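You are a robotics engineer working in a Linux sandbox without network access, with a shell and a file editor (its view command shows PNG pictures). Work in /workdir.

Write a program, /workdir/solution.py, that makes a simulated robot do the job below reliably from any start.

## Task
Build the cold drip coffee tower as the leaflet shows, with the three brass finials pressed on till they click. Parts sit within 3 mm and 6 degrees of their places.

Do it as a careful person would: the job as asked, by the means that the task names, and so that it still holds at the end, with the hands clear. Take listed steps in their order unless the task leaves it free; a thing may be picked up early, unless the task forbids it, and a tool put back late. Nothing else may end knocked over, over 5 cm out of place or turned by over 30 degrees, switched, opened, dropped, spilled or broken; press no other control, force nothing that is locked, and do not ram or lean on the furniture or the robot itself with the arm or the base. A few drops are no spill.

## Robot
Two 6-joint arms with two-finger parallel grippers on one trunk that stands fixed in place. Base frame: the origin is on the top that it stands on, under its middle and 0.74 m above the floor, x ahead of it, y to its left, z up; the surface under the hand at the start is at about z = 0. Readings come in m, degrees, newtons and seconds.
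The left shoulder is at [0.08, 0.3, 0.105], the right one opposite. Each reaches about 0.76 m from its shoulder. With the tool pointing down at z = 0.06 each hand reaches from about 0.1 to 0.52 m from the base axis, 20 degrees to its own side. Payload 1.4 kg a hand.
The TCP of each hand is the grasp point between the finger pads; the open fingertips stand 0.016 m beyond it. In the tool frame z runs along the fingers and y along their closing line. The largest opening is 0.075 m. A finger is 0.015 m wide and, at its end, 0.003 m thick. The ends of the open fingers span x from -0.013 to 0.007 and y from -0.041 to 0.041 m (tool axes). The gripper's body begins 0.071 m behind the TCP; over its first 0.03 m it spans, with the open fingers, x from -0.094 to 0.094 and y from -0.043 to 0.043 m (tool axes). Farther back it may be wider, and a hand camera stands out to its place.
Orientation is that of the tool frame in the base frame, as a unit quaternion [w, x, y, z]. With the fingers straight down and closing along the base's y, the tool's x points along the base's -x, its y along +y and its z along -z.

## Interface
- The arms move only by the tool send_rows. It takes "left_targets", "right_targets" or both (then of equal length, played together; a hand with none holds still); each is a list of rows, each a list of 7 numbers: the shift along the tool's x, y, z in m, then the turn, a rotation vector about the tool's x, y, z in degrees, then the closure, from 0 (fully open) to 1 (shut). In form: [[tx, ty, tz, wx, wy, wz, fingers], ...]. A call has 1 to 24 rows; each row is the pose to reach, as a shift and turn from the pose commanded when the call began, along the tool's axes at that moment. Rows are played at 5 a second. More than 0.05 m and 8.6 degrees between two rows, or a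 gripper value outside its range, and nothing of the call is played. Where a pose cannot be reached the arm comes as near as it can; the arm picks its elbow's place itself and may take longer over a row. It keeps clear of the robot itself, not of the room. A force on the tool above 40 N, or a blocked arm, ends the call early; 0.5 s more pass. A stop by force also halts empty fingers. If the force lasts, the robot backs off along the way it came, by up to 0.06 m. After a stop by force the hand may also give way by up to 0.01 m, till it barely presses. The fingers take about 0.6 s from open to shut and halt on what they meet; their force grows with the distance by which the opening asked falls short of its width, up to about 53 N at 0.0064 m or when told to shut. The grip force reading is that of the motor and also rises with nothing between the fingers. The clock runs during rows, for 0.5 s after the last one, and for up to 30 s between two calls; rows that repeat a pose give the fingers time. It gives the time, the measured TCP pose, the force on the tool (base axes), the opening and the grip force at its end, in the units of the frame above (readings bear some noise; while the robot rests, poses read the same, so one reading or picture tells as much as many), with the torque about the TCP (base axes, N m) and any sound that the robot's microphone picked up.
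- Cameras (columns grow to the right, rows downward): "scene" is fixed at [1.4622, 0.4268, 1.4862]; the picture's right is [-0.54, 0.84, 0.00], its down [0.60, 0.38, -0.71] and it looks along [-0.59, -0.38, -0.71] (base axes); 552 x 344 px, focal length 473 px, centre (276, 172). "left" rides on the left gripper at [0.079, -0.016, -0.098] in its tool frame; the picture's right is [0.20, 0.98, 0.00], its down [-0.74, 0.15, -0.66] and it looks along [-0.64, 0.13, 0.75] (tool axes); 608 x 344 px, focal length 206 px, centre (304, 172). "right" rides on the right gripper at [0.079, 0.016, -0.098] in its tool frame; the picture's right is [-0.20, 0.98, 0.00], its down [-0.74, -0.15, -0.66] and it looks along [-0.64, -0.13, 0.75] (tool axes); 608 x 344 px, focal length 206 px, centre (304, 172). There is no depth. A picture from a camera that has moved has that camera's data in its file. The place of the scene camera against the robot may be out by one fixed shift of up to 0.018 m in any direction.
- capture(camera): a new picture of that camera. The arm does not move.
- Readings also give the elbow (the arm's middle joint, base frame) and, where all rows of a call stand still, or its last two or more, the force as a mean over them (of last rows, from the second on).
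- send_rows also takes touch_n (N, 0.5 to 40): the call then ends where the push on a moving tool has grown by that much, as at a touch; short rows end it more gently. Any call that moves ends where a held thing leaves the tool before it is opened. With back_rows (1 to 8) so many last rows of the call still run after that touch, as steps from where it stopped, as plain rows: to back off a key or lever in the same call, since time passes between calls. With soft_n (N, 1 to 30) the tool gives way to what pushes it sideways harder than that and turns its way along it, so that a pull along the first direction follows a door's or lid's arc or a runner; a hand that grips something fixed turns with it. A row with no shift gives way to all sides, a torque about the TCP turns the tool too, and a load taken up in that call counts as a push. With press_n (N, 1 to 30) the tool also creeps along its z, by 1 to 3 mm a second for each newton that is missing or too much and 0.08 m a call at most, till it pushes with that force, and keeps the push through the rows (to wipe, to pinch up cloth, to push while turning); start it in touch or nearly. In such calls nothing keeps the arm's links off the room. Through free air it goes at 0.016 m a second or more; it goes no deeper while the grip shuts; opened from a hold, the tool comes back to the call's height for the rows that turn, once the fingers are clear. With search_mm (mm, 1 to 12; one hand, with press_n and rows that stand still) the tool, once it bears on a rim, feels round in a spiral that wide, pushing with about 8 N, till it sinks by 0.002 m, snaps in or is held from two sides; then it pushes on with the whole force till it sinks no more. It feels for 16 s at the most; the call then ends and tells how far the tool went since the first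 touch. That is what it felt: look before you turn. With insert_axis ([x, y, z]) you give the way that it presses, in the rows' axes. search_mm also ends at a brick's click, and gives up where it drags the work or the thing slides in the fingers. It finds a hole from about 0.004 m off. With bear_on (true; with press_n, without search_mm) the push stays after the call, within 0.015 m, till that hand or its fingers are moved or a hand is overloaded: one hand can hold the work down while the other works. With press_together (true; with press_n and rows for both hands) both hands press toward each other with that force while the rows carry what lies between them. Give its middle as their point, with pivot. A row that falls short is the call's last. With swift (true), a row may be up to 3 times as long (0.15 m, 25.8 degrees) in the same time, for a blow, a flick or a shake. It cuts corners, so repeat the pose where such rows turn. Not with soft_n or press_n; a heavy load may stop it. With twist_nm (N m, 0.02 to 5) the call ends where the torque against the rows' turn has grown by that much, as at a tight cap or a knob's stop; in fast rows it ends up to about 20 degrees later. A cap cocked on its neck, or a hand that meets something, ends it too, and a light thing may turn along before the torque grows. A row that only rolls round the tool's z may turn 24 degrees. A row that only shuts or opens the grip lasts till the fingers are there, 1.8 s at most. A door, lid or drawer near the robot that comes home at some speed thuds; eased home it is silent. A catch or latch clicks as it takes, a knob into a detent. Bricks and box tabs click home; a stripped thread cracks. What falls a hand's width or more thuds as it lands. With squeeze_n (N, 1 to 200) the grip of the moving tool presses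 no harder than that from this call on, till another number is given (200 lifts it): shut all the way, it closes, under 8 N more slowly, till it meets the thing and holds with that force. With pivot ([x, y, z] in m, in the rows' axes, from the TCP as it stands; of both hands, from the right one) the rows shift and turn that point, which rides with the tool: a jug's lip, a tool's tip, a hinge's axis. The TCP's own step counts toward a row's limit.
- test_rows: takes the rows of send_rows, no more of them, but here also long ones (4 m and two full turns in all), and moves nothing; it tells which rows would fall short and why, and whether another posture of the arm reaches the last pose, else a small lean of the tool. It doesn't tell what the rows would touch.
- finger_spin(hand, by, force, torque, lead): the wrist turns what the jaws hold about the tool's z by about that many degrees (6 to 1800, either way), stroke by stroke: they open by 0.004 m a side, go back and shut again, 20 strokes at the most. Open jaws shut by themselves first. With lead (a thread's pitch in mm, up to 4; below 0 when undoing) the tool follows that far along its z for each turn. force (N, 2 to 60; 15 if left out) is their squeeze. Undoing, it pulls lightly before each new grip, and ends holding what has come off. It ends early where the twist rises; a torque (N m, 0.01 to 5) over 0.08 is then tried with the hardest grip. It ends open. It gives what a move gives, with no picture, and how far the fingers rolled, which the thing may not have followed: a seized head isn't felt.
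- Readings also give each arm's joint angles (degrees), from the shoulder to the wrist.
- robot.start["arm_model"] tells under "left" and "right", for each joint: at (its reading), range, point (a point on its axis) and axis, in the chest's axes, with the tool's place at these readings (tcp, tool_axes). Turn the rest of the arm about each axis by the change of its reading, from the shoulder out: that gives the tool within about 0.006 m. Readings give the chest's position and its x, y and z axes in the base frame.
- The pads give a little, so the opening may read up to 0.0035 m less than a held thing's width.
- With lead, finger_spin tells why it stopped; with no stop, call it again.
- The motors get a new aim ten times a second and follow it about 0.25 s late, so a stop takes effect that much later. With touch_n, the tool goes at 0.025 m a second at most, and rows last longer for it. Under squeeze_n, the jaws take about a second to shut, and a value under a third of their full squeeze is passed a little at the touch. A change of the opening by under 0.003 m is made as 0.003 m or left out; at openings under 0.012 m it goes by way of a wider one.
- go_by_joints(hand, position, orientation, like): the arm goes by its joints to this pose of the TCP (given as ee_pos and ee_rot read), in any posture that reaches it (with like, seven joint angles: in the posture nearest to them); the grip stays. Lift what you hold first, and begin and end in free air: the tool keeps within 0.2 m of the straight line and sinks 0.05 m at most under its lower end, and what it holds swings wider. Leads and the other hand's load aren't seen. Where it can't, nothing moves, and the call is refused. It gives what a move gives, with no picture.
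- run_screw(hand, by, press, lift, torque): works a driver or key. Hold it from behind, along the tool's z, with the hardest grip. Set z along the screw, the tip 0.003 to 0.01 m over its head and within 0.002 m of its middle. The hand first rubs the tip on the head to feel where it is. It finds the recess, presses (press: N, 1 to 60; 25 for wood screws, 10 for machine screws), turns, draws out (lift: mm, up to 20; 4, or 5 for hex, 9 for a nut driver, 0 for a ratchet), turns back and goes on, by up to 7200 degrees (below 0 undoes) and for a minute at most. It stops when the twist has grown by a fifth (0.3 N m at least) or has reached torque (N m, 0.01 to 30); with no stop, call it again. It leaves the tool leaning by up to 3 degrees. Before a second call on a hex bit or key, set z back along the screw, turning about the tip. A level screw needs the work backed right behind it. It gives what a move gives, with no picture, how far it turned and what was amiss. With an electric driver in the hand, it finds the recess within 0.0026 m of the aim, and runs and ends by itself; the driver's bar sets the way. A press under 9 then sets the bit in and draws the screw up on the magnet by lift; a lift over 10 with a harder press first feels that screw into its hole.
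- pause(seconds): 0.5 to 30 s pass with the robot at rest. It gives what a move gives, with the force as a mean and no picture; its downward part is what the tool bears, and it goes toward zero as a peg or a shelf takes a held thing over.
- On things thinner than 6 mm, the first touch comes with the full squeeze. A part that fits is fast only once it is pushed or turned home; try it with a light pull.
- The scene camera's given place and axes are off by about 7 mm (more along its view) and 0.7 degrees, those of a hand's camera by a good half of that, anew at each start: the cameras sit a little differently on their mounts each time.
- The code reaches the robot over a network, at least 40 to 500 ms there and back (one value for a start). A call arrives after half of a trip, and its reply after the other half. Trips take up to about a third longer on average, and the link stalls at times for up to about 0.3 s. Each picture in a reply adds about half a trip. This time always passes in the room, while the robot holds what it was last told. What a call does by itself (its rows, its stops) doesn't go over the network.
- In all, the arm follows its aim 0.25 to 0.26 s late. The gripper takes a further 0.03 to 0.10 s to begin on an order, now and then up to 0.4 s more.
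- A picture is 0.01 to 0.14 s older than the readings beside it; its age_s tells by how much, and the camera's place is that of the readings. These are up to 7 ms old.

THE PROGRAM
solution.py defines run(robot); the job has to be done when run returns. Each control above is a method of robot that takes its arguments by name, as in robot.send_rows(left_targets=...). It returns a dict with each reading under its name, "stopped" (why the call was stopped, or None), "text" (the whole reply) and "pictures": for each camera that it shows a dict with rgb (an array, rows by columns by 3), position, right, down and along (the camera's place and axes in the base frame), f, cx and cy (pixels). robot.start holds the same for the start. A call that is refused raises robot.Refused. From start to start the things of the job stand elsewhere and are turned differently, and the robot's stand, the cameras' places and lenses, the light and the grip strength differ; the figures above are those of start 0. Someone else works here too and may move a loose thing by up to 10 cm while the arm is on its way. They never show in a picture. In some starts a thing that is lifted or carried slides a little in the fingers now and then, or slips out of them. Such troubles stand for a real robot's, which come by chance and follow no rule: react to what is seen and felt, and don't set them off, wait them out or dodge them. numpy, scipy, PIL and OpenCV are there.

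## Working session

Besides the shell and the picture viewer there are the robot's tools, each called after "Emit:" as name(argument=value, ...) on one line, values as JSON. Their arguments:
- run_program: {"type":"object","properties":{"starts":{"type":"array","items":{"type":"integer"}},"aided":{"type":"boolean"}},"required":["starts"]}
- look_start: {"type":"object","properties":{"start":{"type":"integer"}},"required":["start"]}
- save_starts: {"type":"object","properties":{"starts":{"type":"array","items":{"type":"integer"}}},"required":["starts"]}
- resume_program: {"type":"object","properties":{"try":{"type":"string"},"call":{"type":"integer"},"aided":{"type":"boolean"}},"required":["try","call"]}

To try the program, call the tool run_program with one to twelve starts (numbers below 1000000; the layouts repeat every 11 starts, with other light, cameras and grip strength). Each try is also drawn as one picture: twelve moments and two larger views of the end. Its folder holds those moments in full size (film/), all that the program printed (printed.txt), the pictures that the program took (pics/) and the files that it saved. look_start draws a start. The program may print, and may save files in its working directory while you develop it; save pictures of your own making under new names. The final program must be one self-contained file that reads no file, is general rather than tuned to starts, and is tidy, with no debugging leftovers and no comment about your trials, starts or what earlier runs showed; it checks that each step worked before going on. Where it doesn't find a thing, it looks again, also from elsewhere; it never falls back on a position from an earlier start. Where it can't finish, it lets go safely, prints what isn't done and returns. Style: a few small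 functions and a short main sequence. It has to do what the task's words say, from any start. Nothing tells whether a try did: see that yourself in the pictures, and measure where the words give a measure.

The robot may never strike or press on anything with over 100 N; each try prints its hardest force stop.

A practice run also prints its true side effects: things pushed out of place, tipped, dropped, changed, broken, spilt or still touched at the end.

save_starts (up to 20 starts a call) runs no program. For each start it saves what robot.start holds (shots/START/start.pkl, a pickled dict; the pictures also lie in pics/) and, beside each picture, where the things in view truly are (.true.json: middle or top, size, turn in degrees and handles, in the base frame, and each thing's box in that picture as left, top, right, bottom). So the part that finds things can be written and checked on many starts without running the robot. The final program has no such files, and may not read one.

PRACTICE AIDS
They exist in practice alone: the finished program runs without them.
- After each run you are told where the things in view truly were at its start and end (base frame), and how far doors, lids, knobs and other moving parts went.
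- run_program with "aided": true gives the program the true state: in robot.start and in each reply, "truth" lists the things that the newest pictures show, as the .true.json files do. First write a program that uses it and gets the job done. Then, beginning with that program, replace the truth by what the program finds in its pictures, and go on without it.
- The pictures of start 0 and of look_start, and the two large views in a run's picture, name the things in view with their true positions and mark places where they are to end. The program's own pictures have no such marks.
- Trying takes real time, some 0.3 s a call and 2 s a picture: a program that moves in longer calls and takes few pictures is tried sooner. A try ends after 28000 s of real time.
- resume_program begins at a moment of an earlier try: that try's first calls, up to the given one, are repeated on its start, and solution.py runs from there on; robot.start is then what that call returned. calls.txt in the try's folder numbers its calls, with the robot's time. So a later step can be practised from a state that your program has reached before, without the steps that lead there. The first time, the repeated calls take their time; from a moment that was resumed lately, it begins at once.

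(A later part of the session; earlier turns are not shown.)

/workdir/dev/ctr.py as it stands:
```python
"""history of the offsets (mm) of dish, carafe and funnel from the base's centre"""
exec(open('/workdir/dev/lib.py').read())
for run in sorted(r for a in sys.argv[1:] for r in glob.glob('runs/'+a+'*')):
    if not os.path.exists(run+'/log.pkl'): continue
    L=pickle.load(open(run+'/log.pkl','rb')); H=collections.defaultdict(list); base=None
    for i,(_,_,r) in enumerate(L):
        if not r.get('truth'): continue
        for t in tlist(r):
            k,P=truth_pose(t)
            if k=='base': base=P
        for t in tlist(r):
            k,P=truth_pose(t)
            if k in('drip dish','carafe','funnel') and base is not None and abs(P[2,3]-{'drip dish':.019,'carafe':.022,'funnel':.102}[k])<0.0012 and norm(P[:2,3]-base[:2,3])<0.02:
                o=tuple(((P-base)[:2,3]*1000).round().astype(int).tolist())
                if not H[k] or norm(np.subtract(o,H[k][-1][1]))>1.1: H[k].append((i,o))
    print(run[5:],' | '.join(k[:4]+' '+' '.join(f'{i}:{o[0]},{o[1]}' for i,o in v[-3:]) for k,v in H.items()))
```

Emit:
run_program(starts=[13,23,25,26,27,28,29,30], aided=true)

```text
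start 13: the program ran to its end; ended at 1278 s after 786 calls; force stops 0; side effects: none; picture: runs/024_start13/film.png
truly, at the start (base frame, m): tower base middle [0.298, -0.283, 0.012], turned 87.0 degrees; drip dish middle [0.414, -0.106, 0.008], turned 89.0 degrees; small carafe middle [0.306, -0.13, 0.044], turned 101.0 degrees; white funnel middle [0.128, -0.193, 0.012], turned 62.0 degrees; pale post middle [0.226, -0.615, 0.091], turned 105.0 degrees; dark post middle [0.239, -0.663, 0.091], turned 105.0 degrees; pale post middle [0.177, -0.628, 0.091], turned 105.0 degrees; dark post middle [0.19, -0.676, 0.091], turned 105.0 degrees; pale post middle [0.129, -0.641, 0.091], turned 105.0 degrees; dark post middle [0.142, -0.689, 0.091], turned 105.0 degrees; tower shelf middle [0.386, -0.496, 0.006], turned 87.0 degrees; tower shelf middle [0.208, -0.475, 0.006], turned 90.0 degrees; coffee cylinder middle [0.445, -0.005, 0.048], turned 103.0 degrees; red spreader middle [0.201, 0.007, 0.01], turned 98.0 degrees; water globe middle [0.405, 0.136, 0.049], turned 75.0 degrees; drip needle middle [0.096, -0.703, 0.065], turned 105.0 degrees
truly, at the end (base frame, m): tower base middle [0.298, -0.283, 0.012], turned 87.0 degrees; drip dish middle [0.316, -0.283, 0.027], turned 58.0 degrees; small carafe middle [0.315, -0.284, 0.066], turned 67.0 degrees; white funnel middle [0.314, -0.284, 0.114], turned 57.0 degrees; pale post middle [0.345, -0.345, 0.093], turned 85.0 degrees; dark post middle [0.345, -0.345, 0.23], turned -109.0 degrees; pale post middle [0.352, -0.228, 0.093], turned 131.0 degrees; dark post middle [0.352, -0.228, 0.23], turned -107.0 degrees; pale post middle [0.247, -0.281, 0.093], turned 176.0 degrees;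 dark post middle [0.248, -0.281, 0.23], turned -108.0 degrees; tower shelf middle [0.299, -0.284, 0.282], turned 87.0 degrees; tower shelf middle [0.298, -0.284, 0.155], turned 87.0 degrees; coffee cylinder middle [0.315, -0.286, 0.189], turned 73.0 degrees; steel filter middle [0.315, -0.285, 0.196], turned 19.0 degrees; red spreader middle [0.315, -0.286, 0.239], turned 33.0 degrees; water globe middle [0.316, -0.285, 0.321], turned 26.0 degrees
The tower is built.
cpu 149 real 1048

start 23: the program ran to its end; ended at 1412 s after 851 calls; force stops 0; side effects: tower lid on the floor; tower high2 is still touched; tower needle is still touched; picture: runs/024_start23/film.png
truly, at the start (base frame, m): tower base middle [0.219, -0.272, 0.012], turned 81.0 degrees; drip dish middle [0.428, -0.171, 0.008], turned 99.0 degrees; small carafe middle [0.303, -0.104, 0.044], turned 74.0 degrees; white funnel middle [0.204, -0.096, 0.012], turned 115.0 degrees; pale post middle [0.241, -0.617, 0.091], turned 99.0 degrees; dark post middle [0.249, -0.667, 0.091], turned 99.0 degrees; pale post middle [0.191, -0.625, 0.091], turned 99.0 degrees; dark post middle [0.199, -0.675, 0.091], turned 99.0 degrees; pale post middle [0.142, -0.633, 0.091], turned 99.0 degrees; dark post middle [0.15, -0.683, 0.091], turned 99.0 degrees; tower shelf middle [0.403, -0.516, 0.006], turned 101.0 degrees; tower shelf middle [0.165, -0.475, 0.006], turned 93.0 degrees; coffee cylinder middle [0.436, 0.003, 0.048], turned 103.0 degrees; red spreader middle [0.189, 0.018, 0.01], turned 89.0 degrees; water globe middle [0.397, 0.11, 0.049], turned 104.0 degrees; drip needle middle [0.103, -0.691, 0.065], turned 99.0 degrees
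truly, at the end (base frame, m): tower base middle [0.264, -0.247, 0.012], turned 60.0 degrees; drip dish middle [0.278, -0.254, 0.027], turned 85.0 degrees; small carafe middle [0.276, -0.255, 0.066], turned 46.0 degrees; pale post middle [0.278, -0.323, 0.093], turned 108.0 degrees; dark post middle [0.327, -0.432, 0.068], turned -125.0 degrees; pale post middle [0.22, -0.221, 0.093], turned 153.0 degrees; dark post middle [0.412, -0.32, 0.066], turned -113.0 degrees; pale post middle [0.337, -0.222, 0.093], turned 175.0 degrees; dark post middle [0.22, -0.222, 0.23], turned -86.0 degrees; tower shelf middle [0.362, -0.407, 0.006], turned -65.0 degrees; tower shelf middle [0.278, -0.273, 0.155], turned 179.0 degrees; coffee cylinder middle [0.278, -0.255, 0.189], turned 75.0 degrees; steel filter middle [0.278, -0.254, 0.196], turned 55.0 degrees; red spreader middle [0.278, -0.255, 0.239], turned 35.0 degrees; water globe middle [0.376, -0.527, 0.044], turned 96.0 degrees; globe lid middle [0.556, -1.279, -0.731], turned 149.0 degrees
pale post 2: the pale post is not where it was
pale post 2: the fingers have missed the pale post
needle: the needle is not where it was
needle: the needle is not where it was
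needle: stopped in row 9 (right hand): the arm was blocked; the commanded pose is now the measured one
needle: the lid is not where it was
needle: stopped in row 12 (right hand): the arm was blocked (hand on something outside); the commanded pose is now the measured one
needle: stopped in row 10 (right hand): the arm was blocked (hand on something outside); the commanded pose is now the measured one
needle: stopped in row 10 (right hand): the arm was blocked (hand on something outside); the commanded pose is now the measured one
needle: the arm fell short
CRASH AttributeError("'NoneType' object has no attribute 'pose'")
cpu 167 real 1203

start 25: the program ran to its end; ended at 1246 s after 803 calls; force stops 0; side effects: none; picture: runs/024_start25/film.png
truly, at the start (base frame, m): tower base middle [0.24, -0.267, 0.012], turned 101.0 degrees; drip dish middle [0.398, -0.137, 0.008], turned 84.0 degrees; small carafe middle [0.294, -0.092, 0.044], turned 98.0 degrees; white funnel middle [0.183, -0.113, 0.012], turned 79.0 degrees; pale post middle [0.359, -0.615, 0.091], turned 86.0 degrees; dark post middle [0.356, -0.664, 0.091], turned 86.0 degrees; pale post middle [0.31, -0.611, 0.091], turned 86.0 degrees; dark post middle [0.306, -0.661, 0.091], turned 86.0 degrees; pale post middle [0.26, -0.607, 0.091], turned 86.0 degrees; dark post middle [0.256, -0.657, 0.091], turned 86.0 degrees; tower shelf middle [0.411, -0.471, 0.006], turned 96.0 degrees; tower shelf middle [0.217, -0.481, 0.006], turned 90.0 degrees; coffee cylinder middle [0.391, 0.05, 0.048], turned 94.0 degrees; steel filter middle [0.298, 0.016, 0.031], turned 107.0 degrees; red spreader middle [0.146, 0.017, 0.01], turned 101.0 degrees; water globe middle [0.4, 0.15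, 0.049], turned 82.0 degrees
truly, at the end (base frame, m): tower base middle [0.283, -0.29, 0.012], turned 124.0 degrees; drip dish middle [0.297, -0.281, 0.027], turned 59.0 degrees; small carafe middle [0.295, -0.28, 0.066], turned 58.0 degrees; white funnel middle [0.295, -0.28, 0.114], turned 38.0 degrees; pale post middle [0.359, -0.31, 0.093], turned 123.0 degrees; dark post middle [0.242, -0.319, 0.23], turned 123.0 degrees; pale post middle [0.241, -0.319, 0.093], turned 169.0 degrees; dark post middle [0.293, -0.214, 0.23], turned 110.0 degrees; dark post middle [0.359, -0.31, 0.23], turned 63.0 degrees; tower shelf middle [0.284, -0.29, 0.282], turned 124.0 degrees; tower shelf middle [0.284, -0.29, 0.155], turned 124.0 degrees; coffee cylinder middle [0.298, -0.281, 0.189], turned 53.0 degrees; steel filter middle [0.297, -0.283, 0.196], turned 66.0 degrees; red spreader middle [0.298, -0.282, 0.239], turned -42.0 degrees; water globe middle [0.298, -0.282, 0.321], turned 40.0 degrees; globe lid middle [0.297, -0.281, 0.372], turned -53.0 degrees
The tower is built.
cpu 150 real 1038

start 26: the program ran to its end; ended at 1322 s after 771 calls; force stops 0; side effects: none; picture: runs/024_start26/film.png
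truly, at the start (base frame, m): tower base middle [0.253, -0.288, 0.012], turned 87.0 degrees; drip dish middle [0.451, -0.189, 0.008], turned 92.0 degrees; small carafe middle [0.277, -0.106, 0.044], turned 70.0 degrees; white funnel middle [0.159, -0.109, 0.012], turned 74.0 degrees; pale post middle [0.243, -0.641, 0.091], turned 96.0 degrees; dark post middle [0.248, -0.691, 0.091], turned 96.0 degrees; pale post middle [0.193, -0.646, 0.091], turned 96.0 degrees; dark post middle [0.198, -0.696, 0.091], turned 96.0 degrees; pale post middle [0.144, -0.651, 0.091], turned 96.0 degrees; dark post middle [0.148, -0.701, 0.091], turned 96.0 degrees; tower shelf middle [0.397, -0.514, 0.006], turned 84.0 degrees; tower shelf middle [0.19, -0.507, 0.006], turned 91.0 degrees; coffee cylinder middle [0.443, -0.058, 0.048], turned 75.0 degrees; steel filter middle [0.297, 0.019, 0.031], turned 65.0 degrees; red spreader middle [0.191, 0.018, 0.01], turned 71.0 degrees; water globe middle [0.408, 0.143, 0.049], turned 69.0 degrees
truly, at the end (base frame, m): tower base middle [0.291, -0.277, 0.012], turned 61.0 degrees; drip dish middle [0.305, -0.284, 0.027], turned 62.0 degrees; small carafe middle [0.306, -0.285, 0.066], turned 29.0 degrees; pale post middle [0.308, -0.352, 0.093], turned 91.0 degrees; dark post middle [0.308, -0.352, 0.23], turned -133.0 degrees; pale post middle [0.246, -0.252, 0.093], turned 151.0 degrees; dark post middle [0.246, -0.252, 0.23], turned -177.0 degrees; pale post middle [0.364, -0.25, 0.093], turned 107.0 degrees; dark post middle [0.363, -0.25, 0.23], turned 92.0 degrees; tower shelf middle [0.291, -0.277, 0.282], turned 62.0 degrees; tower shelf middle [0.306, -0.302, 0.155], turned -178.0 degrees; coffee cylinder middle [0.306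, -0.285, 0.189], turned 50.0 degrees; steel filter middle [0.305, -0.284, 0.196], turned 9.0 degrees; red spreader middle [0.306, -0.284, 0.239], turned -4.0 degrees; water globe middle [0.307, -0.285, 0.321], turned 11.0 degrees; globe lid middle [0.306, -0.285, 0.372], turned -1.0 degrees
needle: the needle is not where it was
The tower is built.
cpu 142 real 1040

start 27: the program ran to its end; ended at 1432 s after 843 calls; force stops 0; side effects: tower finial0 on the floor; tower high1 on the floor; tower finial2 is still touched; picture: runs/024_start27/film.png
truly, at the start (base frame, m): tower base middle [0.231, -0.28, 0.012], turned 100.0 degrees; drip dish middle [0.335, -0.112, 0.008], turned 84.0 degrees; pale post middle [0.164, -0.597, 0.091], turned 92.0 degrees; dark post middle [0.166, -0.647, 0.091], turned 92.0 degrees; pale post middle [0.114, -0.599, 0.091], turned 92.0 degrees; dark post middle [0.116, -0.649, 0.091], turned 92.0 degrees; pale post middle [0.064, -0.6, 0.091], turned 92.0 degrees; dark post middle [0.066, -0.65, 0.091], turned 92.0 degrees; tower shelf middle [0.299, -0.496, 0.006], turned 87.0 degrees; tower shelf middle [0.108, -0.475, 0.006], turned 90.0 degrees; coffee cylinder middle [0.314, -0.013, 0.048], turned 93.0 degrees; steel filter middle [0.21, 0.017, 0.031], turned 78.0 degrees; red spreader middle [0.1, -0.004, 0.01], turned 118.0 degrees; water globe middle [0.325, 0.098, 0.049], turned 62.0 degrees; globe lid middle [0.105, 0.079, 0.009], turned 90.0 degrees; drip needle middle [0.018, -0.653, 0.065], turned 92.0 degrees
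truly, at the end (base frame, m): tower base middle [0.302, -0.316, 0.012], turned 80.0 degrees; drip dish middle [0.234, -0.466, 0.037], turned -84.0 degrees; small carafe middle [0.181, -0.455, 0.035], turned 72.0 degrees; white funnel middle [0.118, -0.548, 0.012], turned -59.0 degrees; pale post middle [0.223, -0.523, 0.015], turned 97.0 degrees; dark post middle [0.116, -0.612, 0.031], turned 30.0 degrees; pale post middle [0.266, -0.295, 0.097], turned 167.0 degrees; pale post middle [0.217, -0.452, 0.09], turned -69.0 degrees; dark post middle [0.04, -0.454, 0.009], turned 134.0 degrees; tower shelf middle [0.166, -0.711, 0.033], turned 4.0 degrees; tower shelf middle [0.148, -0.51, 0.047], turned 144.0 degrees; coffee cylinder middle [0.038, -0.54, 0.028], turned -77.0 degrees; steel filter middle [-0.05, -0.543, 0.031], turned 143.0 degrees; red spreader middle [0.224, -0.592, 0.01], turned -144.0 degrees; water globe middle [0.325, 0.098, 0.049], turned 62.0 degrees; drip needle middle [0.02, -0.651, 0.065], turned 92.0 degrees
finial 2: stopped in row 3 (right hand): the arm was blocked (hand on something outside); the commanded pose is now the measured one
finial 2: stopped in row 4 (right hand): the arm was blocked (hand on something outside); the commanded pose is now the measured one
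finial 2: the finial is not where it was
finial 3: stopped in row 10 (right hand): the arm was blocked (hand on something outside); the commanded pose is now the measured one
finial 3: the shelf is not where it was
finial 3: no free way for the arm
finial 3: the shelf is not where it was
finial 3: the shelf is not where it was
finial 3: the shelf is not where it was
finial 3: the shelf is not where it was
finial 3: the shelf is not where it was
CRASH AttributeError("'NoneType' object has no attribute 'pose'")
cpu 183 real 1200

start 28: the program ran to its end; ended at 1226 s after 779 calls; force stops 0; side effects: none; picture: runs/024_start28/film.png
truly, at the start (base frame, m): tower base middle [0.305, -0.274, 0.012], turned 92.0 degrees; drip dish middle [0.394, -0.122, 0.008], turned 94.0 degrees; small carafe middle [0.291, -0.117, 0.044], turned 73.0 degrees; white funnel middle [0.199, -0.107, 0.012], turned 81.0 degrees; pale post middle [0.268, -0.6, 0.091], turned 92.0 degrees; dark post middle [0.27, -0.65, 0.091], turned 92.0 degrees; pale post middle [0.218, -0.602, 0.091], turned 92.0 degrees; dark post middle [0.22, -0.652, 0.091], turned 92.0 degrees; pale post middle [0.168, -0.604, 0.091], turned 92.0 degrees; dark post middle [0.17, -0.654, 0.091], turned 92.0 degrees; tower shelf middle [0.396, -0.493, 0.006], turned 93.0 degrees; tower shelf middle [0.184, -0.465, 0.006], turned 90.0 degrees; coffee cylinder middle [0.416, -0.024, 0.048], turned 101.0 degrees; steel filter middle [0.333, 0.008, 0.031], turned 97.0 degrees; red spreader middle [0.155, 0.013, 0.01], turned 110.0 degrees; water globe middle [0.395, 0.108, 0.049], turned 114.0 degrees
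truly, at the end (base frame, m): tower base middle [0.305, -0.274, 0.012], turned 92.0 degrees; drip dish middle [0.321, -0.274, 0.027], turned 65.0 degrees; small carafe middle [0.32, -0.272, 0.066], turned 30.0 degrees; pale post middle [0.357, -0.331, 0.093], turned 94.0 degrees; dark post middle [0.357, -0.331, 0.23], turned -118.0 degrees; pale post middle [0.353, -0.213, 0.093], turned 136.0 degrees; dark post middle [0.353, -0.213, 0.23], turned -102.0 degrees; tower shelf middle [0.305, -0.274, 0.282], turned 92.0 degrees; tower shelf middle [0.33, -0.287, 0.155], turned -148.0 degrees; coffee cylinder middle [0.321, -0.273, 0.189], turned 60.0 degrees; steel filter middle [0.321, -0.273, 0.196], turned 56.0 degrees; red spreader middle [0.321, -0.273, 0.239], turned -52.0 degrees; water globe middle [0.322, -0.274, 0.321], turned 68.0 degrees; globe lid middle [0.321, -0.274, 0.372], turned 48.0 degrees; drip needle middle [0.321, -0.274, 0.338], turned -178.0 degrees; brass finial middle [0.357, -0.331, 0.302], turned -149.0 degrees
funnel: the funnel is not where it was
funnel: the part has slipped out of the fingers
The tower is built.
cpu 164 real 1012

start 29: the program ran to its end; ended at 1350 s after 1026 calls; force stops 0; side effects: none; picture: runs/024_start29/film.png
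truly, at the start (base frame, m): tower base middle [0.26, -0.216, 0.012], turned 96.0 degrees; drip dish middle [0.404, -0.051, 0.008], turned 74.0 degrees; small carafe middle [0.438, -0.177, 0.044], turned 86.0 degrees; white funnel middle [0.19, -0.057, 0.012], turned 87.0 degrees; pale post middle [0.305, -0.578, 0.091], turned 120.0 degrees; dark post middle [0.33, -0.621, 0.091], turned 120.0 degrees; pale post middle [0.262, -0.603, 0.091], turned 120.0 degrees; dark post middle [0.287, -0.646, 0.091], turned 120.0 degrees; pale post middle [0.219, -0.628, 0.091], turned 120.0 degrees; dark post middle [0.244, -0.671, 0.091], turned 120.0 degrees; tower shelf middle [0.447, -0.346, 0.006], turned 83.0 degrees; tower shelf middle [0.226, -0.43, 0.006], turned 97.0 degrees; coffee cylinder middle [0.488, 0.07, 0.048], turned 94.0 degrees; steel filter middle [0.371, 0.051, 0.031], turned 117.0 degrees; red spreader middle [0.27, 0.026, 0.01], turned 60.0 degrees; water globe middle [0.47, 0.159, 0.049], turned 88.0 degrees
truly, at the end (base frame, m): tower base middle [0.265, -0.212, 0.012], turned 73.0 degrees; drip dish middle [0.281, -0.217, 0.027], turned 27.0 degrees; small carafe middle [0.28, -0.218, 0.066], turned 85.0 degrees; pale post middle [0.296, -0.284, 0.093], turned 117.0 degrees; dark post middle [0.296, -0.283, 0.23], turned -124.0 degrees; pale post middle [0.216, -0.197, 0.093], turned 177.0 degrees; dark post middle [0.331, -0.171, 0.23], turned -108.0 degrees; pale post middle [0.331, -0.171, 0.093], turned -93.0 degrees; dark post middle [0.217, -0.197, 0.23], turned -78.0 degrees; tower shelf middle [0.266, -0.213, 0.282], turned 73.0 degrees; tower shelf middle [0.285, -0.234, 0.155], turned -167.0 degrees; coffee cylinder middle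 [0.282, -0.217, 0.189], turned 63.0 degrees; steel filter middle [0.282, -0.217, 0.196], turned 81.0 degrees; red spreader middle [0.281, -0.217, 0.239], turned 26.0 degrees; water globe middle [0.281, -0.218, 0.321], turned 102.0 degrees; globe lid middle [0.28, -0.218, 0.372], turned 13.0 degrees
finial 2: the finial does not go in
The tower is built.
cpu 186 real 1195

start 30: the program ran to its end; ended at 1318 s after 753 calls; force stops 0; side effects: none; picture: runs/024_start30/film.png
truly, at the start (base frame, m): tower base middle [0.245, -0.266, 0.012], turned 95.0 degrees; drip dish middle [0.429, -0.214, 0.008], turned 107.0 degrees; small carafe middle [0.274, -0.114, 0.044], turned 106.0 degrees; white funnel middle [0.111, -0.158, 0.012], turned 81.0 degrees; pale post middle [0.354, -0.635, 0.091], turned 78.0 degrees; dark post middle [0.344, -0.684, 0.091], turned 78.0 degrees; pale post middle [0.305, -0.625, 0.091], turned 78.0 degrees; dark post middle [0.295, -0.673, 0.091], turned 78.0 degrees; pale post middle [0.257, -0.614, 0.091], turned 78.0 degrees; dark post middle [0.246, -0.663, 0.091], turned 78.0 degrees; tower shelf middle [0.42, -0.451, 0.006], turned 91.0 degrees; tower shelf middle [0.182, -0.468, 0.006], turned 99.0 degrees; coffee cylinder middle [0.435, -0.042, 0.048], turned 94.0 degrees; steel filter middle [0.319, 0.009, 0.031], turned 86.0 degrees; red spreader middle [0.102, -0.073, 0.01], turned 100.0 degrees; water globe middle [0.373, 0.141, 0.049], turned 112.0 degrees
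truly, at the end (base frame, m): tower base middle [0.287, -0.266, 0.012], turned 94.0 degrees; drip dish middle [0.304, -0.264, 0.027], turned 97.0 degrees; small carafe middle [0.304, -0.264, 0.066], turned 65.0 degrees; pale post middle [0.341, -0.321, 0.093], turned 95.0 degrees; dark post middle [0.236, -0.269, 0.23], turned 137.0 degrees; pale post middle [0.236, -0.269, 0.093], turned 140.0 degrees; dark post middle [0.333, -0.203, 0.23], turned 154.0 degrees; pale post middle [0.333, -0.203, 0.093], turned 139.0 degrees; dark post middle [0.341, -0.321, 0.23], turned 124.0 degrees; tower shelf middle [0.287, -0.266, 0.282], turned 94.0 degrees; tower shelf middle [0.313, -0.278, 0.155], turned -146.0 degrees; coffee cylinder middle [0.304, -0.265, 0.189], turned 69.0 degrees; steel filter middle [0.305, -0.265, 0.196], turned 45.0 degrees; red spreader middle [0.304, -0.265, 0.239], turned -33.0 degrees; water globe middle [0.304, -0.265, 0.321], turned 63.0 degrees; globe lid middle [0.304, -0.264, 0.372], turned -6.0 degrees
The tower is built.
cpu 143 real 1029
```

```bash
cd /workdir; export OMP_NUM_THREADS=1 OPENBLAS_NUM_THREADS=1; python3 dev/ctr.py 024; sed -n '/STEP lid/,$p' runs/024_start23/say.txt | cut -c1-260 | head -70
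```

```text
024_start13 drip 51:1,0 54:0,1 | cara 85:2,2 88:1,0 | funn 118:0,0
024_start23 drip 67:0,0 835:-1,1 | cara 103:0,0 106:-1,-1 819:-2,0 | funn 132:-1,0 847:-3,0
024_start25 drip 87:2,0 620:0,0 | cara 109:1,-2 115:0,0 140:-1,1 | funn 140:-2,1
024_start26 drip 72:-1,1 | cara 99:-1,1 102:0,0 | funn 128:1,1 134:0,0
024_start27 drip 78:0,0 | cara 113:1,0 116:-1,0 | funn 143:-2,0
024_start28 drip 46:-1,-1 | cara 74:0,-1 80:-1,0 145:-2,1
024_start29 drip 60:2,1 92:0,0 | cara 92:-1,-2 95:-3,-2 98:-2,-1 | funn 127:-3,-1 130:-2,0 253:0,0
024_start30 drip 71:0,1 | cara 105:0,1 | funn 131:0,1
[729 1178s 941r] STEP lid
[731 1186s 944r] choose lid [50.     1.197  0.913] [0.1958 0.1302 0.    ] 0
[734 1193s 947r] pick [0.88] [ 2.5 -0.2 26.9 -6.7 -2.1 -9.3]
[736 1194s 948r] pick [0.93] [-1.2 -0.8 10.4  0.9  1.2  5.3]
[738 1197s 949r] closed 0.0548 [ 0.4  0.1 -0.6  1.2 -2.3 -1.1]
[740 1199s 951r] lifted 0.0548 [0.8] [  0.   -0.2   0.5 -11.5   1.9   1.1]
[745 1214s 961r] hover [0.76 0.74 0.47 0.7 ] [-2.7  2.8 18.6] 2.0 sd [0.4 0.3 0.2] lag [-1.3  0.2 -0.6 -0.  -0.8 -0.7]
[749 1217s 965r] near [0.61 0.8  0.54 0.76] [-0.   0.1  9.5] 0.5 sd [0.4 0.2 0.2] lag [-1.5  0.2 -0.3 -0.4 -1.2 -0.7]
[752 1219s 968r] down [0.58 0.79 0.41 0.91] [ 0.3 -0.7  0.4] 1.0 sd [0.4 0.2 0.2] lag [-1.4  0.3 -0.5 -0.  -1.2 -0.4]
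[756 1223s 972r] after [0.72 0.95 0.42 0.87] [-0.2 -0.4  0.1] 0.7 sd [0.3 0.2 0.2] lag [-1.2  0.2 -0.7  0.3 -1.1 -0.5]
[756 1223s 972r] STEP needle
[758 1232s 975r] choose needle [80.      1.1894  0.4783] [ 0.1065 -0.6877  0.0042] 2
[762 1241s 979r] pick [0.24 0.  ] [-0.2 -1.8 34.4  0.4  5.6  5.2]
[762 1241s 979r] TROUBLE needle the needle is not where it was
[774 1262s 991r] find rack:0.97@0.178,-0.673,0.000 L0 rack:0.96@0.178,-0.673,0.000 L0 rack:0.86@0.178,-0.674,0.002 L0* rack:0.86@0.178,-0.674,0.002 L0* rack:0.22@0.165,-0.631,0.000 L0 rack:0.21@0.245,-0.675,0.001 L20* rack:0.21@0.143,-0.605,0.000 L0* rack:0.19
[775 1267s 993r] choose needle [80.      1.1879  0.4809] [ 0.1049 -0.686   0.0042] 2
[779 1275s 996r] pick [0.42 0.  ] [ 11.   -3.6  33.  -10.5 -39.2  -7. ]
[779 1275s 996r] TROUBLE needle the needle is not where it was
[792 1296s 1009r] find rack:0.93@0.177,-0.674,0.000 L0 rack:0.93@0.176,-0.674,0.000 L0 rack:0.93@0.176,-0.675,0.000 L0 rack:0.86@0.179,-0.674,0.003 L1* rack:0.86@0.178,-0.674,0.003 L1* rack:0.86@0.178,-0.675,0.003 L1* rack:0.27@0.106,-0.710,0.000 L0 rack:0.20@
[793 1301s 1011r] choose needle [80.      1.1888  0.4766] [ 0.1028 -0.6876  0.0042] 2
[797 1309s 1014r] pick [0.43 0.  ] [  9.5  -2.3  35.2  -0.5 -36.5  -7.7]
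[799 1310s 1015r] pick [0.64 0.  ] [-15.1 -16.3  12.4   1.1 -13.5  23.6]
[803 1316s 1016r] closed 0.0187 [-2.6 -0.1 -1.2 -1.7  4.1  8. ]
[804 1318s 1018r] STOPPED stopped in row 9 (right hand): the arm was blocked; the commanded pose is now the measured one
[804 1318s 1018r] TROUBLE needle stopped in row 9 (right hand): the arm was blocked; the commanded pose is now the measured one
[805 1321s 1019r] STOPPED stopped in row 9 (right hand): the arm was blocked; the commanded pose is now the measured one
[812 1340s 1040r] hover [0.   0.59 0.05 0.83] [ -4.4  19.  108.5] 13.6 sd [1.3 1.7 0.8] lag [-6.1  1.2 -6.7  0.1 -6.9 -1.2]
[812 1340s 1040r] TROUBLE needle the lid is not where it was
[813 1346s 1052r] TEXT heard: pop, pop
[817 1352s 1067r] STOPPED stopped in row 12 (right hand): the arm was blocked (hand on something outside); the commanded pose is now the measured one
[817 1352s 1067r] TEXT heard: pop
[817 1352s 1067r] TROUBLE needle stopped in row 12 (right hand): the arm was blocked (hand on something outside); the commanded pose is now the measured one
[821 1360s 1083r] TEXT heard: snap
[823 1363s 1089r] STOPPED stopped in row 10 (right hand): the arm was blocked (hand on something outside); the commanded pose is now the measured one
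[823 1363s 1089r] TROUBLE needle stopped in row 10 (right hand): the arm was blocked (hand on something outside); the commanded pose is now the measured one
[829 1374s 1118r] STOPPED stopped in row 10 (right hand): the arm was blocked (hand on something outside); the commanded pose is now the measured one
[829 1374s 1118r] TROUBLE needle stopped in row 10 (right hand): the arm was blocked (hand on something outside); the commanded pose is now the measured one
[835 1386s 1152r] TEXT heard: pop, thud
[840 1393s 1172r] find base:0.19@0.281,-0.257,0.000 L0 base:0.05@0.133,-0.339,0.000 L0 base:-0.00@0.281,-0.257,0.000 L0* base:-0.05@0.133,-0.339,0.000 L0*
[843 1400s 1187r] TEXT heard: thud, thud
[845 1404s 1193r] TEXT heard: thud, thud
[847 1407s 1198r] TEXT heard: thud, thud
[849 1410s 1200r] TEXT right hand out of reach, approached as far as the arm can: row 7 (row 7: joint 1 at its end (1 is at the shoulder); short by 0.009 m and 2.0 degrees)
[849 1410s 1200r] TROUBLE needle the arm fell short
[850 1412s 1202r] Traceback (most recent call last):
  File "solution.py", line 1835, in run
    else: _run(robot)
          ~~~~^^^^^^^
  File "solution.py", line 1752, in run
    undone = assemble(scene) if persist(scene, 'survey', 3, survey) else [step.name for step in STEPS]
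             ~~~~~~~~^^^^^^^
  File "solution.py", line 1740, in assemble
    persist(scene, 'laying down', 3, set_down, seat_for(scene, step))
    ~~~~~~~^^^^^^^^^^^^^^^^^^^^^^^^^^^^^^^^^^^^^^^^^^^^^^^^^^^^^^^^^^
  File "solution.py", line 1720, in persist
    action(scene, *arguments)
    ~~~~~~^^^^^^^^^^^^^^^^^^^
  File "solution.py", line 1432, in set_down
    part, pose = arm.load, free_place(scene, arm.load, seat)
                           ~~~~~~~~~~^^^^^^^^^^^^^^^^^^^^^^^
  File "solution.py", line 1414, in free_place
    ways = [(rest, [other for other in holds(part.kind, rest) if easiest_at(scene, seat, other)[0] > 0.2])
                                                                 ~~~~~~~~~~^^^^^^^^^^^^^^^^^^^^
  File "solution.py", line 1327, in easiest_at
    return easiest(open_space(scene, seat.kind, seat.holder), seat.kind, seat.pose, hold, seat.depth, seat.mouth)
                                                                         ^^^^^^^^^
  File "solution.py", line 1645, in pose
    return self.holder.pose @ self.offset
           ^^^^^^^^^^^^^^^^
  File "solution.py", line 396, in pose
```

```bash
cd /workdir; sed -n '/STEP finial 1/,$p' runs/024_start27/say.txt | cut -c1-240 | head -60; cat dev/sv.py dev/st.py
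```

```text
[539 878s 719r] STEP finial 1
[540 885s 721r] choose finial [55.      1.0461  0.9448] [ 0.1716 -0.6939  0.0221] 0
[544 893s 725r] pick [1.   0.97] [-1.2 -4.5 44.4 -0.5  7.   7.7]
[546 894s 730r] pick [0.93 0.9 ] [-0.3 -0.8 17.2  6.4  5.  -4.8]
[550 899s 732r] closed 0.0202 [ 0.5  0.8  1.   4.6 -3.6 -0.4]
[552 901s 734r] lifted 0.0202 [0.91] [-0.1 -0.3 -0.5 12.5 -5.9  1.1]
[558 916s 747r] hover [0.85 0.69 0.65 0.5 ] [-3.2 -2.8 21.2] 2.3 sd [0.7 0.4 0.2] lag [-0.5 -0.1 -0.5  0.2 -0.6 -0.5]
[563 920s 751r] near [0.9  0.94 0.71 0.64] [-1.7  0.2 12.1] 0.5 sd [0.5 0.2 0.2] lag [-0.6  0.2 -0.6 -0.2 -0.4 -0.2]
[568 923s 755r] near [0.96 0.91 0.75 0.91] [-0.5  0.3 13.9] 0.3 sd [0.5 0.2 0.1] lag [-0.2 -0.1 -0.1 -0.4 -0.2 -0.4]
[571 926s 760r] down [0.94 0.85 0.65 0.8 ] [1.7 0.5 1.5] 0.8 sd [0.4 0.2 0.1] lag [-0.3 -0.2  0.2 -0.2 -0.2 -0.2]
[575 930s 764r] after [0.8  0.94 0.72 0.79] [2.2 1.1 1.2] 0.5 sd [0.3 0.2 0.2] lag [-0.5 -0.  -0.2  0.5 -0.3 -0.2]
[575 930s 765r] pressing [50.     28.8751  0.7771]
[578 934s 767r] pick [0.97 0.  ] [-2.1 -1.  41.1  1.   3.8 -0.7]
[580 936s 769r] pick [0.88 0.  ] [-1.4 -1.2 15.9  5.2  0.8 -3.3]
[582 939s 771r] closed 0.0203 [ 1.4  0.1  0.8  1.7 -5.1 -4.1]
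[583 940s 773r] press 5 [-0.2, -1.1, 5.5] [ 339.8 -329.6  306.2] [-14.1 -19.9  88.1  68.3  71.5 -22. ] [-0.3  0.8  1.2  3.7  0.5 -0.2]
[584 942s 776r] press 10 [0.0, -0.4, 9.8] [ 339.2 -329.2  304.9] [-13.8 -18.9  89.4  72.8  72.8 -21.8] [-0.4  1.8  2.4  8.   1.2 -0.1]
[585 943s 778r] press 14 [0.4, -0.1, 11.7] [ 338.4 -329.5  301.8] [-13.4 -18.2  90.4  76.3  74.  -21.6] [-0.2  2.3  3.2 11.1  1.8 -0.2]
[586 944s 780r] press 17 [-0.6, 1.5, 13.0] [ 338.  -330.   299.9] [-13.2 -17.5  91.4  78.9  75.1 -21.4] [-0.1  3.1  3.8 13.8  2.4 -0.4]
[587 946s 783r] TEXT heard: snap
[587 946s 783r] press 20 [0.2, 0.9, 18.5] [ 337.  -330.8  296.9] [-13.1 -17.1  92.5  81.2  76.  -21. ] [-0.   3.5  4.5 15.9  2.9 -0.1]
[592 953s 792r] STEP finial 2
[594 961s 796r] choose finial [55.      1.0448  0.973 ] [ 0.1209 -0.6961  0.0216] 0
[598 971s 801r] pick [0.95 1.  ] [ 0.8  1.4 43.1  1.   7.4 -1.5]
[600 973s 802r] pick [0.81 0.89] [-0.4 -2.7 17.6  5.4 12.9 -1. ]
[602 976s 804r] closed 0.0204 [-0.6  0.3 -1.1  2.8  1.1  0.4]
[604 978s 806r] lifted 0.0204 [0.73] [ -1.2  -0.6   0.1 -16.4 -20.   -0.4]
[610 996s 820r] hover [0.71 0.75 0.72 0.35] [ 7.1 -3.4 24.2] 13.0 sd [2.6 1.2 0.7] lag [-0.7 -0.1 -0.1 -0.4 -0.9 -0.3]
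[614 1006s 829r] hover2 [0.71 0.78 0.86 0.  ] [ 8.  -4.5 24.1] 13.8 sd [2.5 1.1 0.6] lag [-0.7 -0.1 -0.1 -0.4 -0.9 -0.3]
[619 1011s 835r] near [0.52 0.62 0.97 0.25] [ 1.  -3.4 13.2] 1.5 sd [2.4 1.  0.7] lag [-0.8 -0.2  0.1 -0.7 -0.9 -0.1]
[624 1014s 839r] near [0.63 0.56 0.97 0.3 ] [ 1.9 -4.2 11.8] 0.2 sd [2.5 1.  0.7] lag [-0.4  0.1 -0.4 -0.  -0.4 -0.1]
[628 1017s 842r] near [0.54 0.8  0.95 0.25] [ 2.3 -1.9 12.7] 6.6 sd [2.7 1.1 0.8] lag [-0.5 -0.3  0.1 -0.7 -0.7 -0.1]
[631 1020s 847r] down [0.67 0.81 0.94 0.25] [ 2.  -1.6 10.6] 2.9 sd [2.5 1.  0.7] lag [-0.2  0.2  0.3  1.4  0.1 -0.4]
[641 1036s 862r] near [0.68 0.76 0.73 0.47] [-3.5  6.4 11.2] 4.8 sd [0.8 0.7 0.2] lag [-0.8  0.1 -0.4 -0.3 -0.8 -0.2]
[646 1039s 866r] near [0.95 0.63 0.69 0.4 ] [ 0.1 -1.  15. ] 2.3 sd [2.  0.7 0.3] lag [-0.5 -0.1 -0.  -0.6 -0.5 -0.3]
[649 1042s 871r] down [0.78 0.62 0.66 0.52] [ 5.  -3.9  8.4] 1.2 sd [0.6 0.5 0.2] lag [-0.3  0.1  0.6  1.   0.1 -0.2]
[657 1048s 879r] near [0.94 0.71 0.73 0.43] [ 0.1  0.4 13.3] 0.3 sd [1.9 0.9 0.2] lag [-0.8  0.1 -0.7  0.2 -0.9 -0.4]
[662 1052s 883r] near [0.9  0.78 0.63 0.37] [ 1.9  1.6 13.3] 0.3 sd [2.3 1.1 0.2] lag [-0.4 -0.1 -0.3 -0.5 -0.2 -0.2]
[665 1054s 885r] near [0.88 0.86 0.65 0.26] [ 1.2 -0.1 13.5] 0.4 sd [2.3 1.1 0.2] lag [-0.7 -0.3 -0.1 -0.5 -0.6 -0.4]
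[668 1057s 890r] down [0.33 0.67 0.69 0.67] [-3.6  4.4  1.7] 0.6 sd [0.8 0.7 0.5] lag [-0.5 -0.4  0.3 -0.9 -0.6 -0.5]
[672 1061s 894r] after [0.84 0.57 0.72 0.45] [-3.4  4.  -0.3] 0.7 sd [0.4 0.3 0.2] lag [-0.7  0.4 -0.7  0.9 -0.8 -0.6]
[672 1061s 894r] pressing [75.     47.2957  0.3598]
[675 1066s 897r] pick [0.68 0.  ] [  2.7   1.9  40.7  13.5 -16.7  15.2]
[679 1071s 903r] pick [0.36 0.  ] [ -2.8   1.8   8.5  25.2  14.3 -12.3]
[681 1074s 905r] closed 0.0194 [-0.4 -0.1 -0.9  6.3 -3.8 -2.5]
[682 1075s 908r] press 5 [1.2, 0.1, 5.3] [ 307.5 -222.7  295. ] [  1.6 -46.4 120.8  39.5  60.8 -12.6] [-0.2  0.6  1.2  5.4  0.6 -0.1]
[683 1077s 911r] press 10 [-0.3, 2.6, 8.1] [ 306.9 -223.3  292.9] [  1.8 -45.4 122.6  45.7  61.8 -12.5] [-0.   1.7  2.8 11.3  1.4  0.2]
[684 1078s 914r] press 14 [0.8, 0.0, 14.9] [ 305.2 -222.   291.7] [  1.8 -44.9 124.   50.6  62.7 -12.8] [-0.6  2.5  4.  16.   1.7 -0.5]
[685 1079s 916r] press 17 [0.3, 0.7, 15.4] [ 305.4 -222.5  288.3] [  2.4 -44.7 125.1  54.5  63.7 -12.2] [-0.2  2.7  4.7 19.8  2.1 -0.1]
[686 1080s 918r] press 20 [0.5, 0.3, 20.8] [ 305.1 -221.6  286.8] [  2.6 -44.2 126.4  58.1  64.8 -12.1] [-0.8  3.2  5.9 23.3  2.1 -0.6]
[687 1082s 921r] STOPPED stopped in row 3 (right hand): the arm was blocked (hand on something outside); the commanded pose is now the measured one
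[687 1082s 921r] TROUBLE finial 2 stopped in row 3 (right hand): the arm was blocked (hand on something outside); the commanded pose is now the measured one
[689 1086s 926r] pressing [75.     46.4     0.1976]
[692 1090s 928r] pick [0.56 0.  ] [-4.2  3.1 20.6 80.3 31.5 -6.6]
[694 1091s 929r] pick [0.54 0.  ] [-4.2 -1.1 16.4 12.6 -0.5 -2.7]
[697 1095s 932r] closed 0.017 [ 0.6 -0.2 -1.   0.2 -4.6  8.7]
[698 1097s 935r] press 5 [0.7, 0.2, 8.7] [ 299.8 -219.4  295.6] [  3.8 -47.6 121.8  38.7  62.4 -12.3] [ 0.1  1.5  1.4  4.4  0.2 -0.3]
[699 1098s 937r] press 10 [0.0, -1.7, 12.2] [ 294.7 -219.4  293.1] [  3.7 -47.5 123.4  46.4  63.7 -12. ] [-0.8  2.5  2.8 11.   0.3 -0.5]
[700 1100s 940r] press 14 [1.4, -0.1, 16.7] [ 289.2 -219.9  289.7] [  4.5 -47.8 124.9  52.8  65.4 -11.3] [ 0.1  3.   4.1 16.   2.  -0.2]
[701 1102s 942r] press 17 [1.5, -0.3, 20.7] [ 284.3 -218.8  289.1] [  4.4 -48.1 126.   58.2  65.9 -10.6] [-0.1  3.4  5.2 20.5  2.7 -0.2]
"""python3 dev/sv.py run kind[,kind] radius calls... : refit and overlay, cropped round the first kind"""
from lib import *
def caps(run): return sorted(int(os.path.basename(f).split('_')[0]) for f in glob.glob(run+'/snap/[0-9]*.pkl'))
def show(run,kinds,r,calls,cols=2,W=700,fit=True):
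    ims=[]
    for i in calls:
        v=snap(run,i); sc=v.scene; R=sc.arms['right']
        ts=[t for k in kinds for t in sc.things if t.parent and (t.kind==k or t.built==k or k=='load' and t is R.load)]
        if fit: v.fit(v.arm.fingers); sh=[v.fit(t,need=0.3) for t in ts]; print(i,v.arm.hand,np.array(sh,float).round(2))
        m=v.project(carry(R.pose,np.array([[0,0,0.015]])))[0][0]
        m=np.clip(m,[r,r*0.75],[608-r,344-r*0.75])
        im=overlay(v,ts+[R.fingers],4,(m[0]-r,m[1]-r*0.75,m[0]+r,m[1]+r*0.75))
        ims.append(cv2.resize(im,(W,W*3//4),interpolation=cv2.INTER_AREA))
    mont(ims,cols,1,labels=calls)
if __name__=='__main__':
    run='runs/'+sys.argv[1]
    if len(sys.argv)==2: print(caps(run)); sys.exit()
    calls=[int(c) for c in sys.argv[4:]]
    show(run,sys.argv[2].split(','),float(sys.argv[3]),calls,2 if len(calls)<5 else 3,700 if len(calls)<5 else 500)
"""per step: number of descents, first near -> first down"""
import sys,re,glob,collections,numpy as np
S=collections.defaultdict(list)
for run in sorted(sum([glob.glob('/workdir/runs/'+a+'*') for a in sys.argv[1:]],[])):
    try: T=open(run+'/say.txt').read()
    except OSError: continue
    for blk in T.split('STEP ')[1:]:
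        name=blk.split('\n')[0]; seq=re.findall(r'\] (near|down|after) \[[^\]]*\] \[([^\]]*)\]',blk)
        tags=''.join(s[0][0] for s in seq); n=len(re.findall('nd',tags))
        if not n: continue
        k=tags.index('nd'); a,b=[np.array(seq[j][1].split(),float) for j in (k,k+1)]
        S[name.rstrip(' 123')].append(f"{n}{'' if 'a' in tags else '!'}({np.hypot(*(b-a)[:2]):.0f})")
for k,v in S.items(): print(f'{k:16s}',*v)
```

```bash
cd /workdir; export OMP_NUM_THREADS=1 OPENBLAS_NUM_THREADS=1; python3 dev/sv.py 024_start27 | tr ',' '\n' | awk '$1>600 && $1<680' | tr '\n' ' '; python3 dev/sv.py 024_start27 "upper shelf,load" 70 604 609 610 614 619 631; python3 dev/st.py 024
```

```text
 604  609  610  613  614  618  619  623  624  627  628  630  631  640  641  645  646  648  649  656  657  661  662  664  665  667  668  671  672  675  679 604 right [ nan 0.73]
609 right [0.69 0.5 ]
610 left [0.86 0.59]
614 left [0.9 0.4]
619 left [0.95 0.21]
631 left [0.95 0.2 ]
drip dish        1(0) 1(1) 1(0) 1(1) 1(0) 1(0) 1(1) 1(1)
carafe           1(2) 1(3) 1(2) 1(2) 1(2) 1(3) 1(1) 1(2)
funnel           1(0) 1(1) 1(2) 1(1) 1(1) 1(3) 1(1) 1(1)
pale post        1(1) 2(1) 1(2) 1(2) 1(1) 1(1) 1(1) 1(1) 1(1) 1(2) 1(1) 1(1) 1(0) 1(2) 1(1) 1(0) 1(1) 1(1) 1(2) 3(2) 1(0) 1(2) 1(1) 1(1)
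lower shelf      1(0) 1(1) 1(0) 1(1) 1(1) 1(1) 1(2) 1(2)
coffee cylinder  1(1) 1(1) 1(2) 1(2) 1(2) 1(0) 1(2) 1(1)
filter           1(1) 1(0) 1(1) 1(0) 1(1) 1(1) 1(1) 1(1)
spreader         1(4) 1(1) 1(1) 1(0) 1(1) 1(1) 2(5) 1(1)
dark post        1(2) 1(3) 1(1) 1(1) 1(1) 1(1) 1(2) 1(1) 1(1) 1(0) 1(0) 1(1) 1(1) 1(1) 1(1) 1(1) 1(1) 1(1) 1(2) 1(1) 1(1) 1(2) 1(1) 1(0)
upper shelf      1(1) 1(1) 1(0) 1(1) 2(14) 1(1) 1(1) 1(0)
finial           1(2) 1(4) 1(1) 1(1) 1(1) 1(1) 3(2) 1(2) 1(3) 1(1) 1(2) 1(1) 1(2) 3(0) 1(2) 1(1) 2(3) 1(1) 14(3) 1(1) 1(1) 1(1) 1(1)
globe            1(0) 1(0) 1(4) 1(5) 1(1) 1(1) 1(2)
lid              2(0) 1(1) 1(1) 1(1) 1(2) 1(2) 1(2)
needle           1(1) 1(7) 1(2) 1(1) 1(1) 1(1)
```

View /workdir/v/a.png

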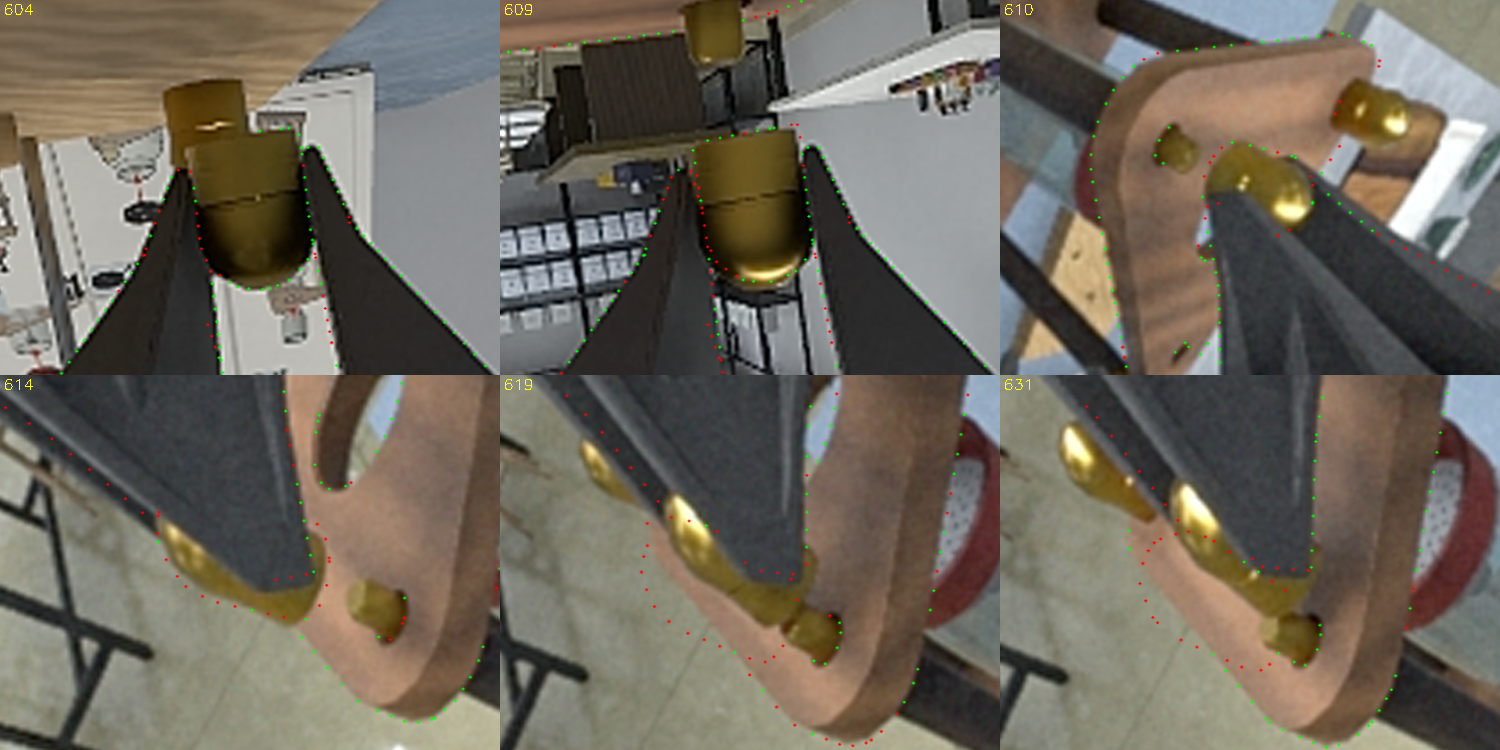

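```bash
cd /workdir; export OMP_NUM_THREADS=1 OPENBLAS_NUM_THREADS=1; python3 dev/sv.py 024_start27 "upper shelf,finial" 70 649 665 667 668 671 672 675 679 641; cp v/a.png v/b.png;  python3 dev/sv.py 024_start23 "needle,rack" 170 762 779 797 799
```

```text
649 left [0.62  nan 0.43 0.8 ]
665 left [0.66  nan 0.45 0.81]
667 right [0.33  nan 0.75  nan]
668 left [0.71  nan 0.59 0.88]
671 right [0.86  nan 0.52 0.81]
672 left [0.7   nan 0.42 0.67]
675 right [0.86  nan 0.64 0.74]
679 right [0.36  nan  nan  nan]
641 left [0.75  nan 0.45 0.93]
762 right [0.25  nan]
779 right [0.39  nan]
797 right [0.47  nan]
799 right [0.41  nan]
```

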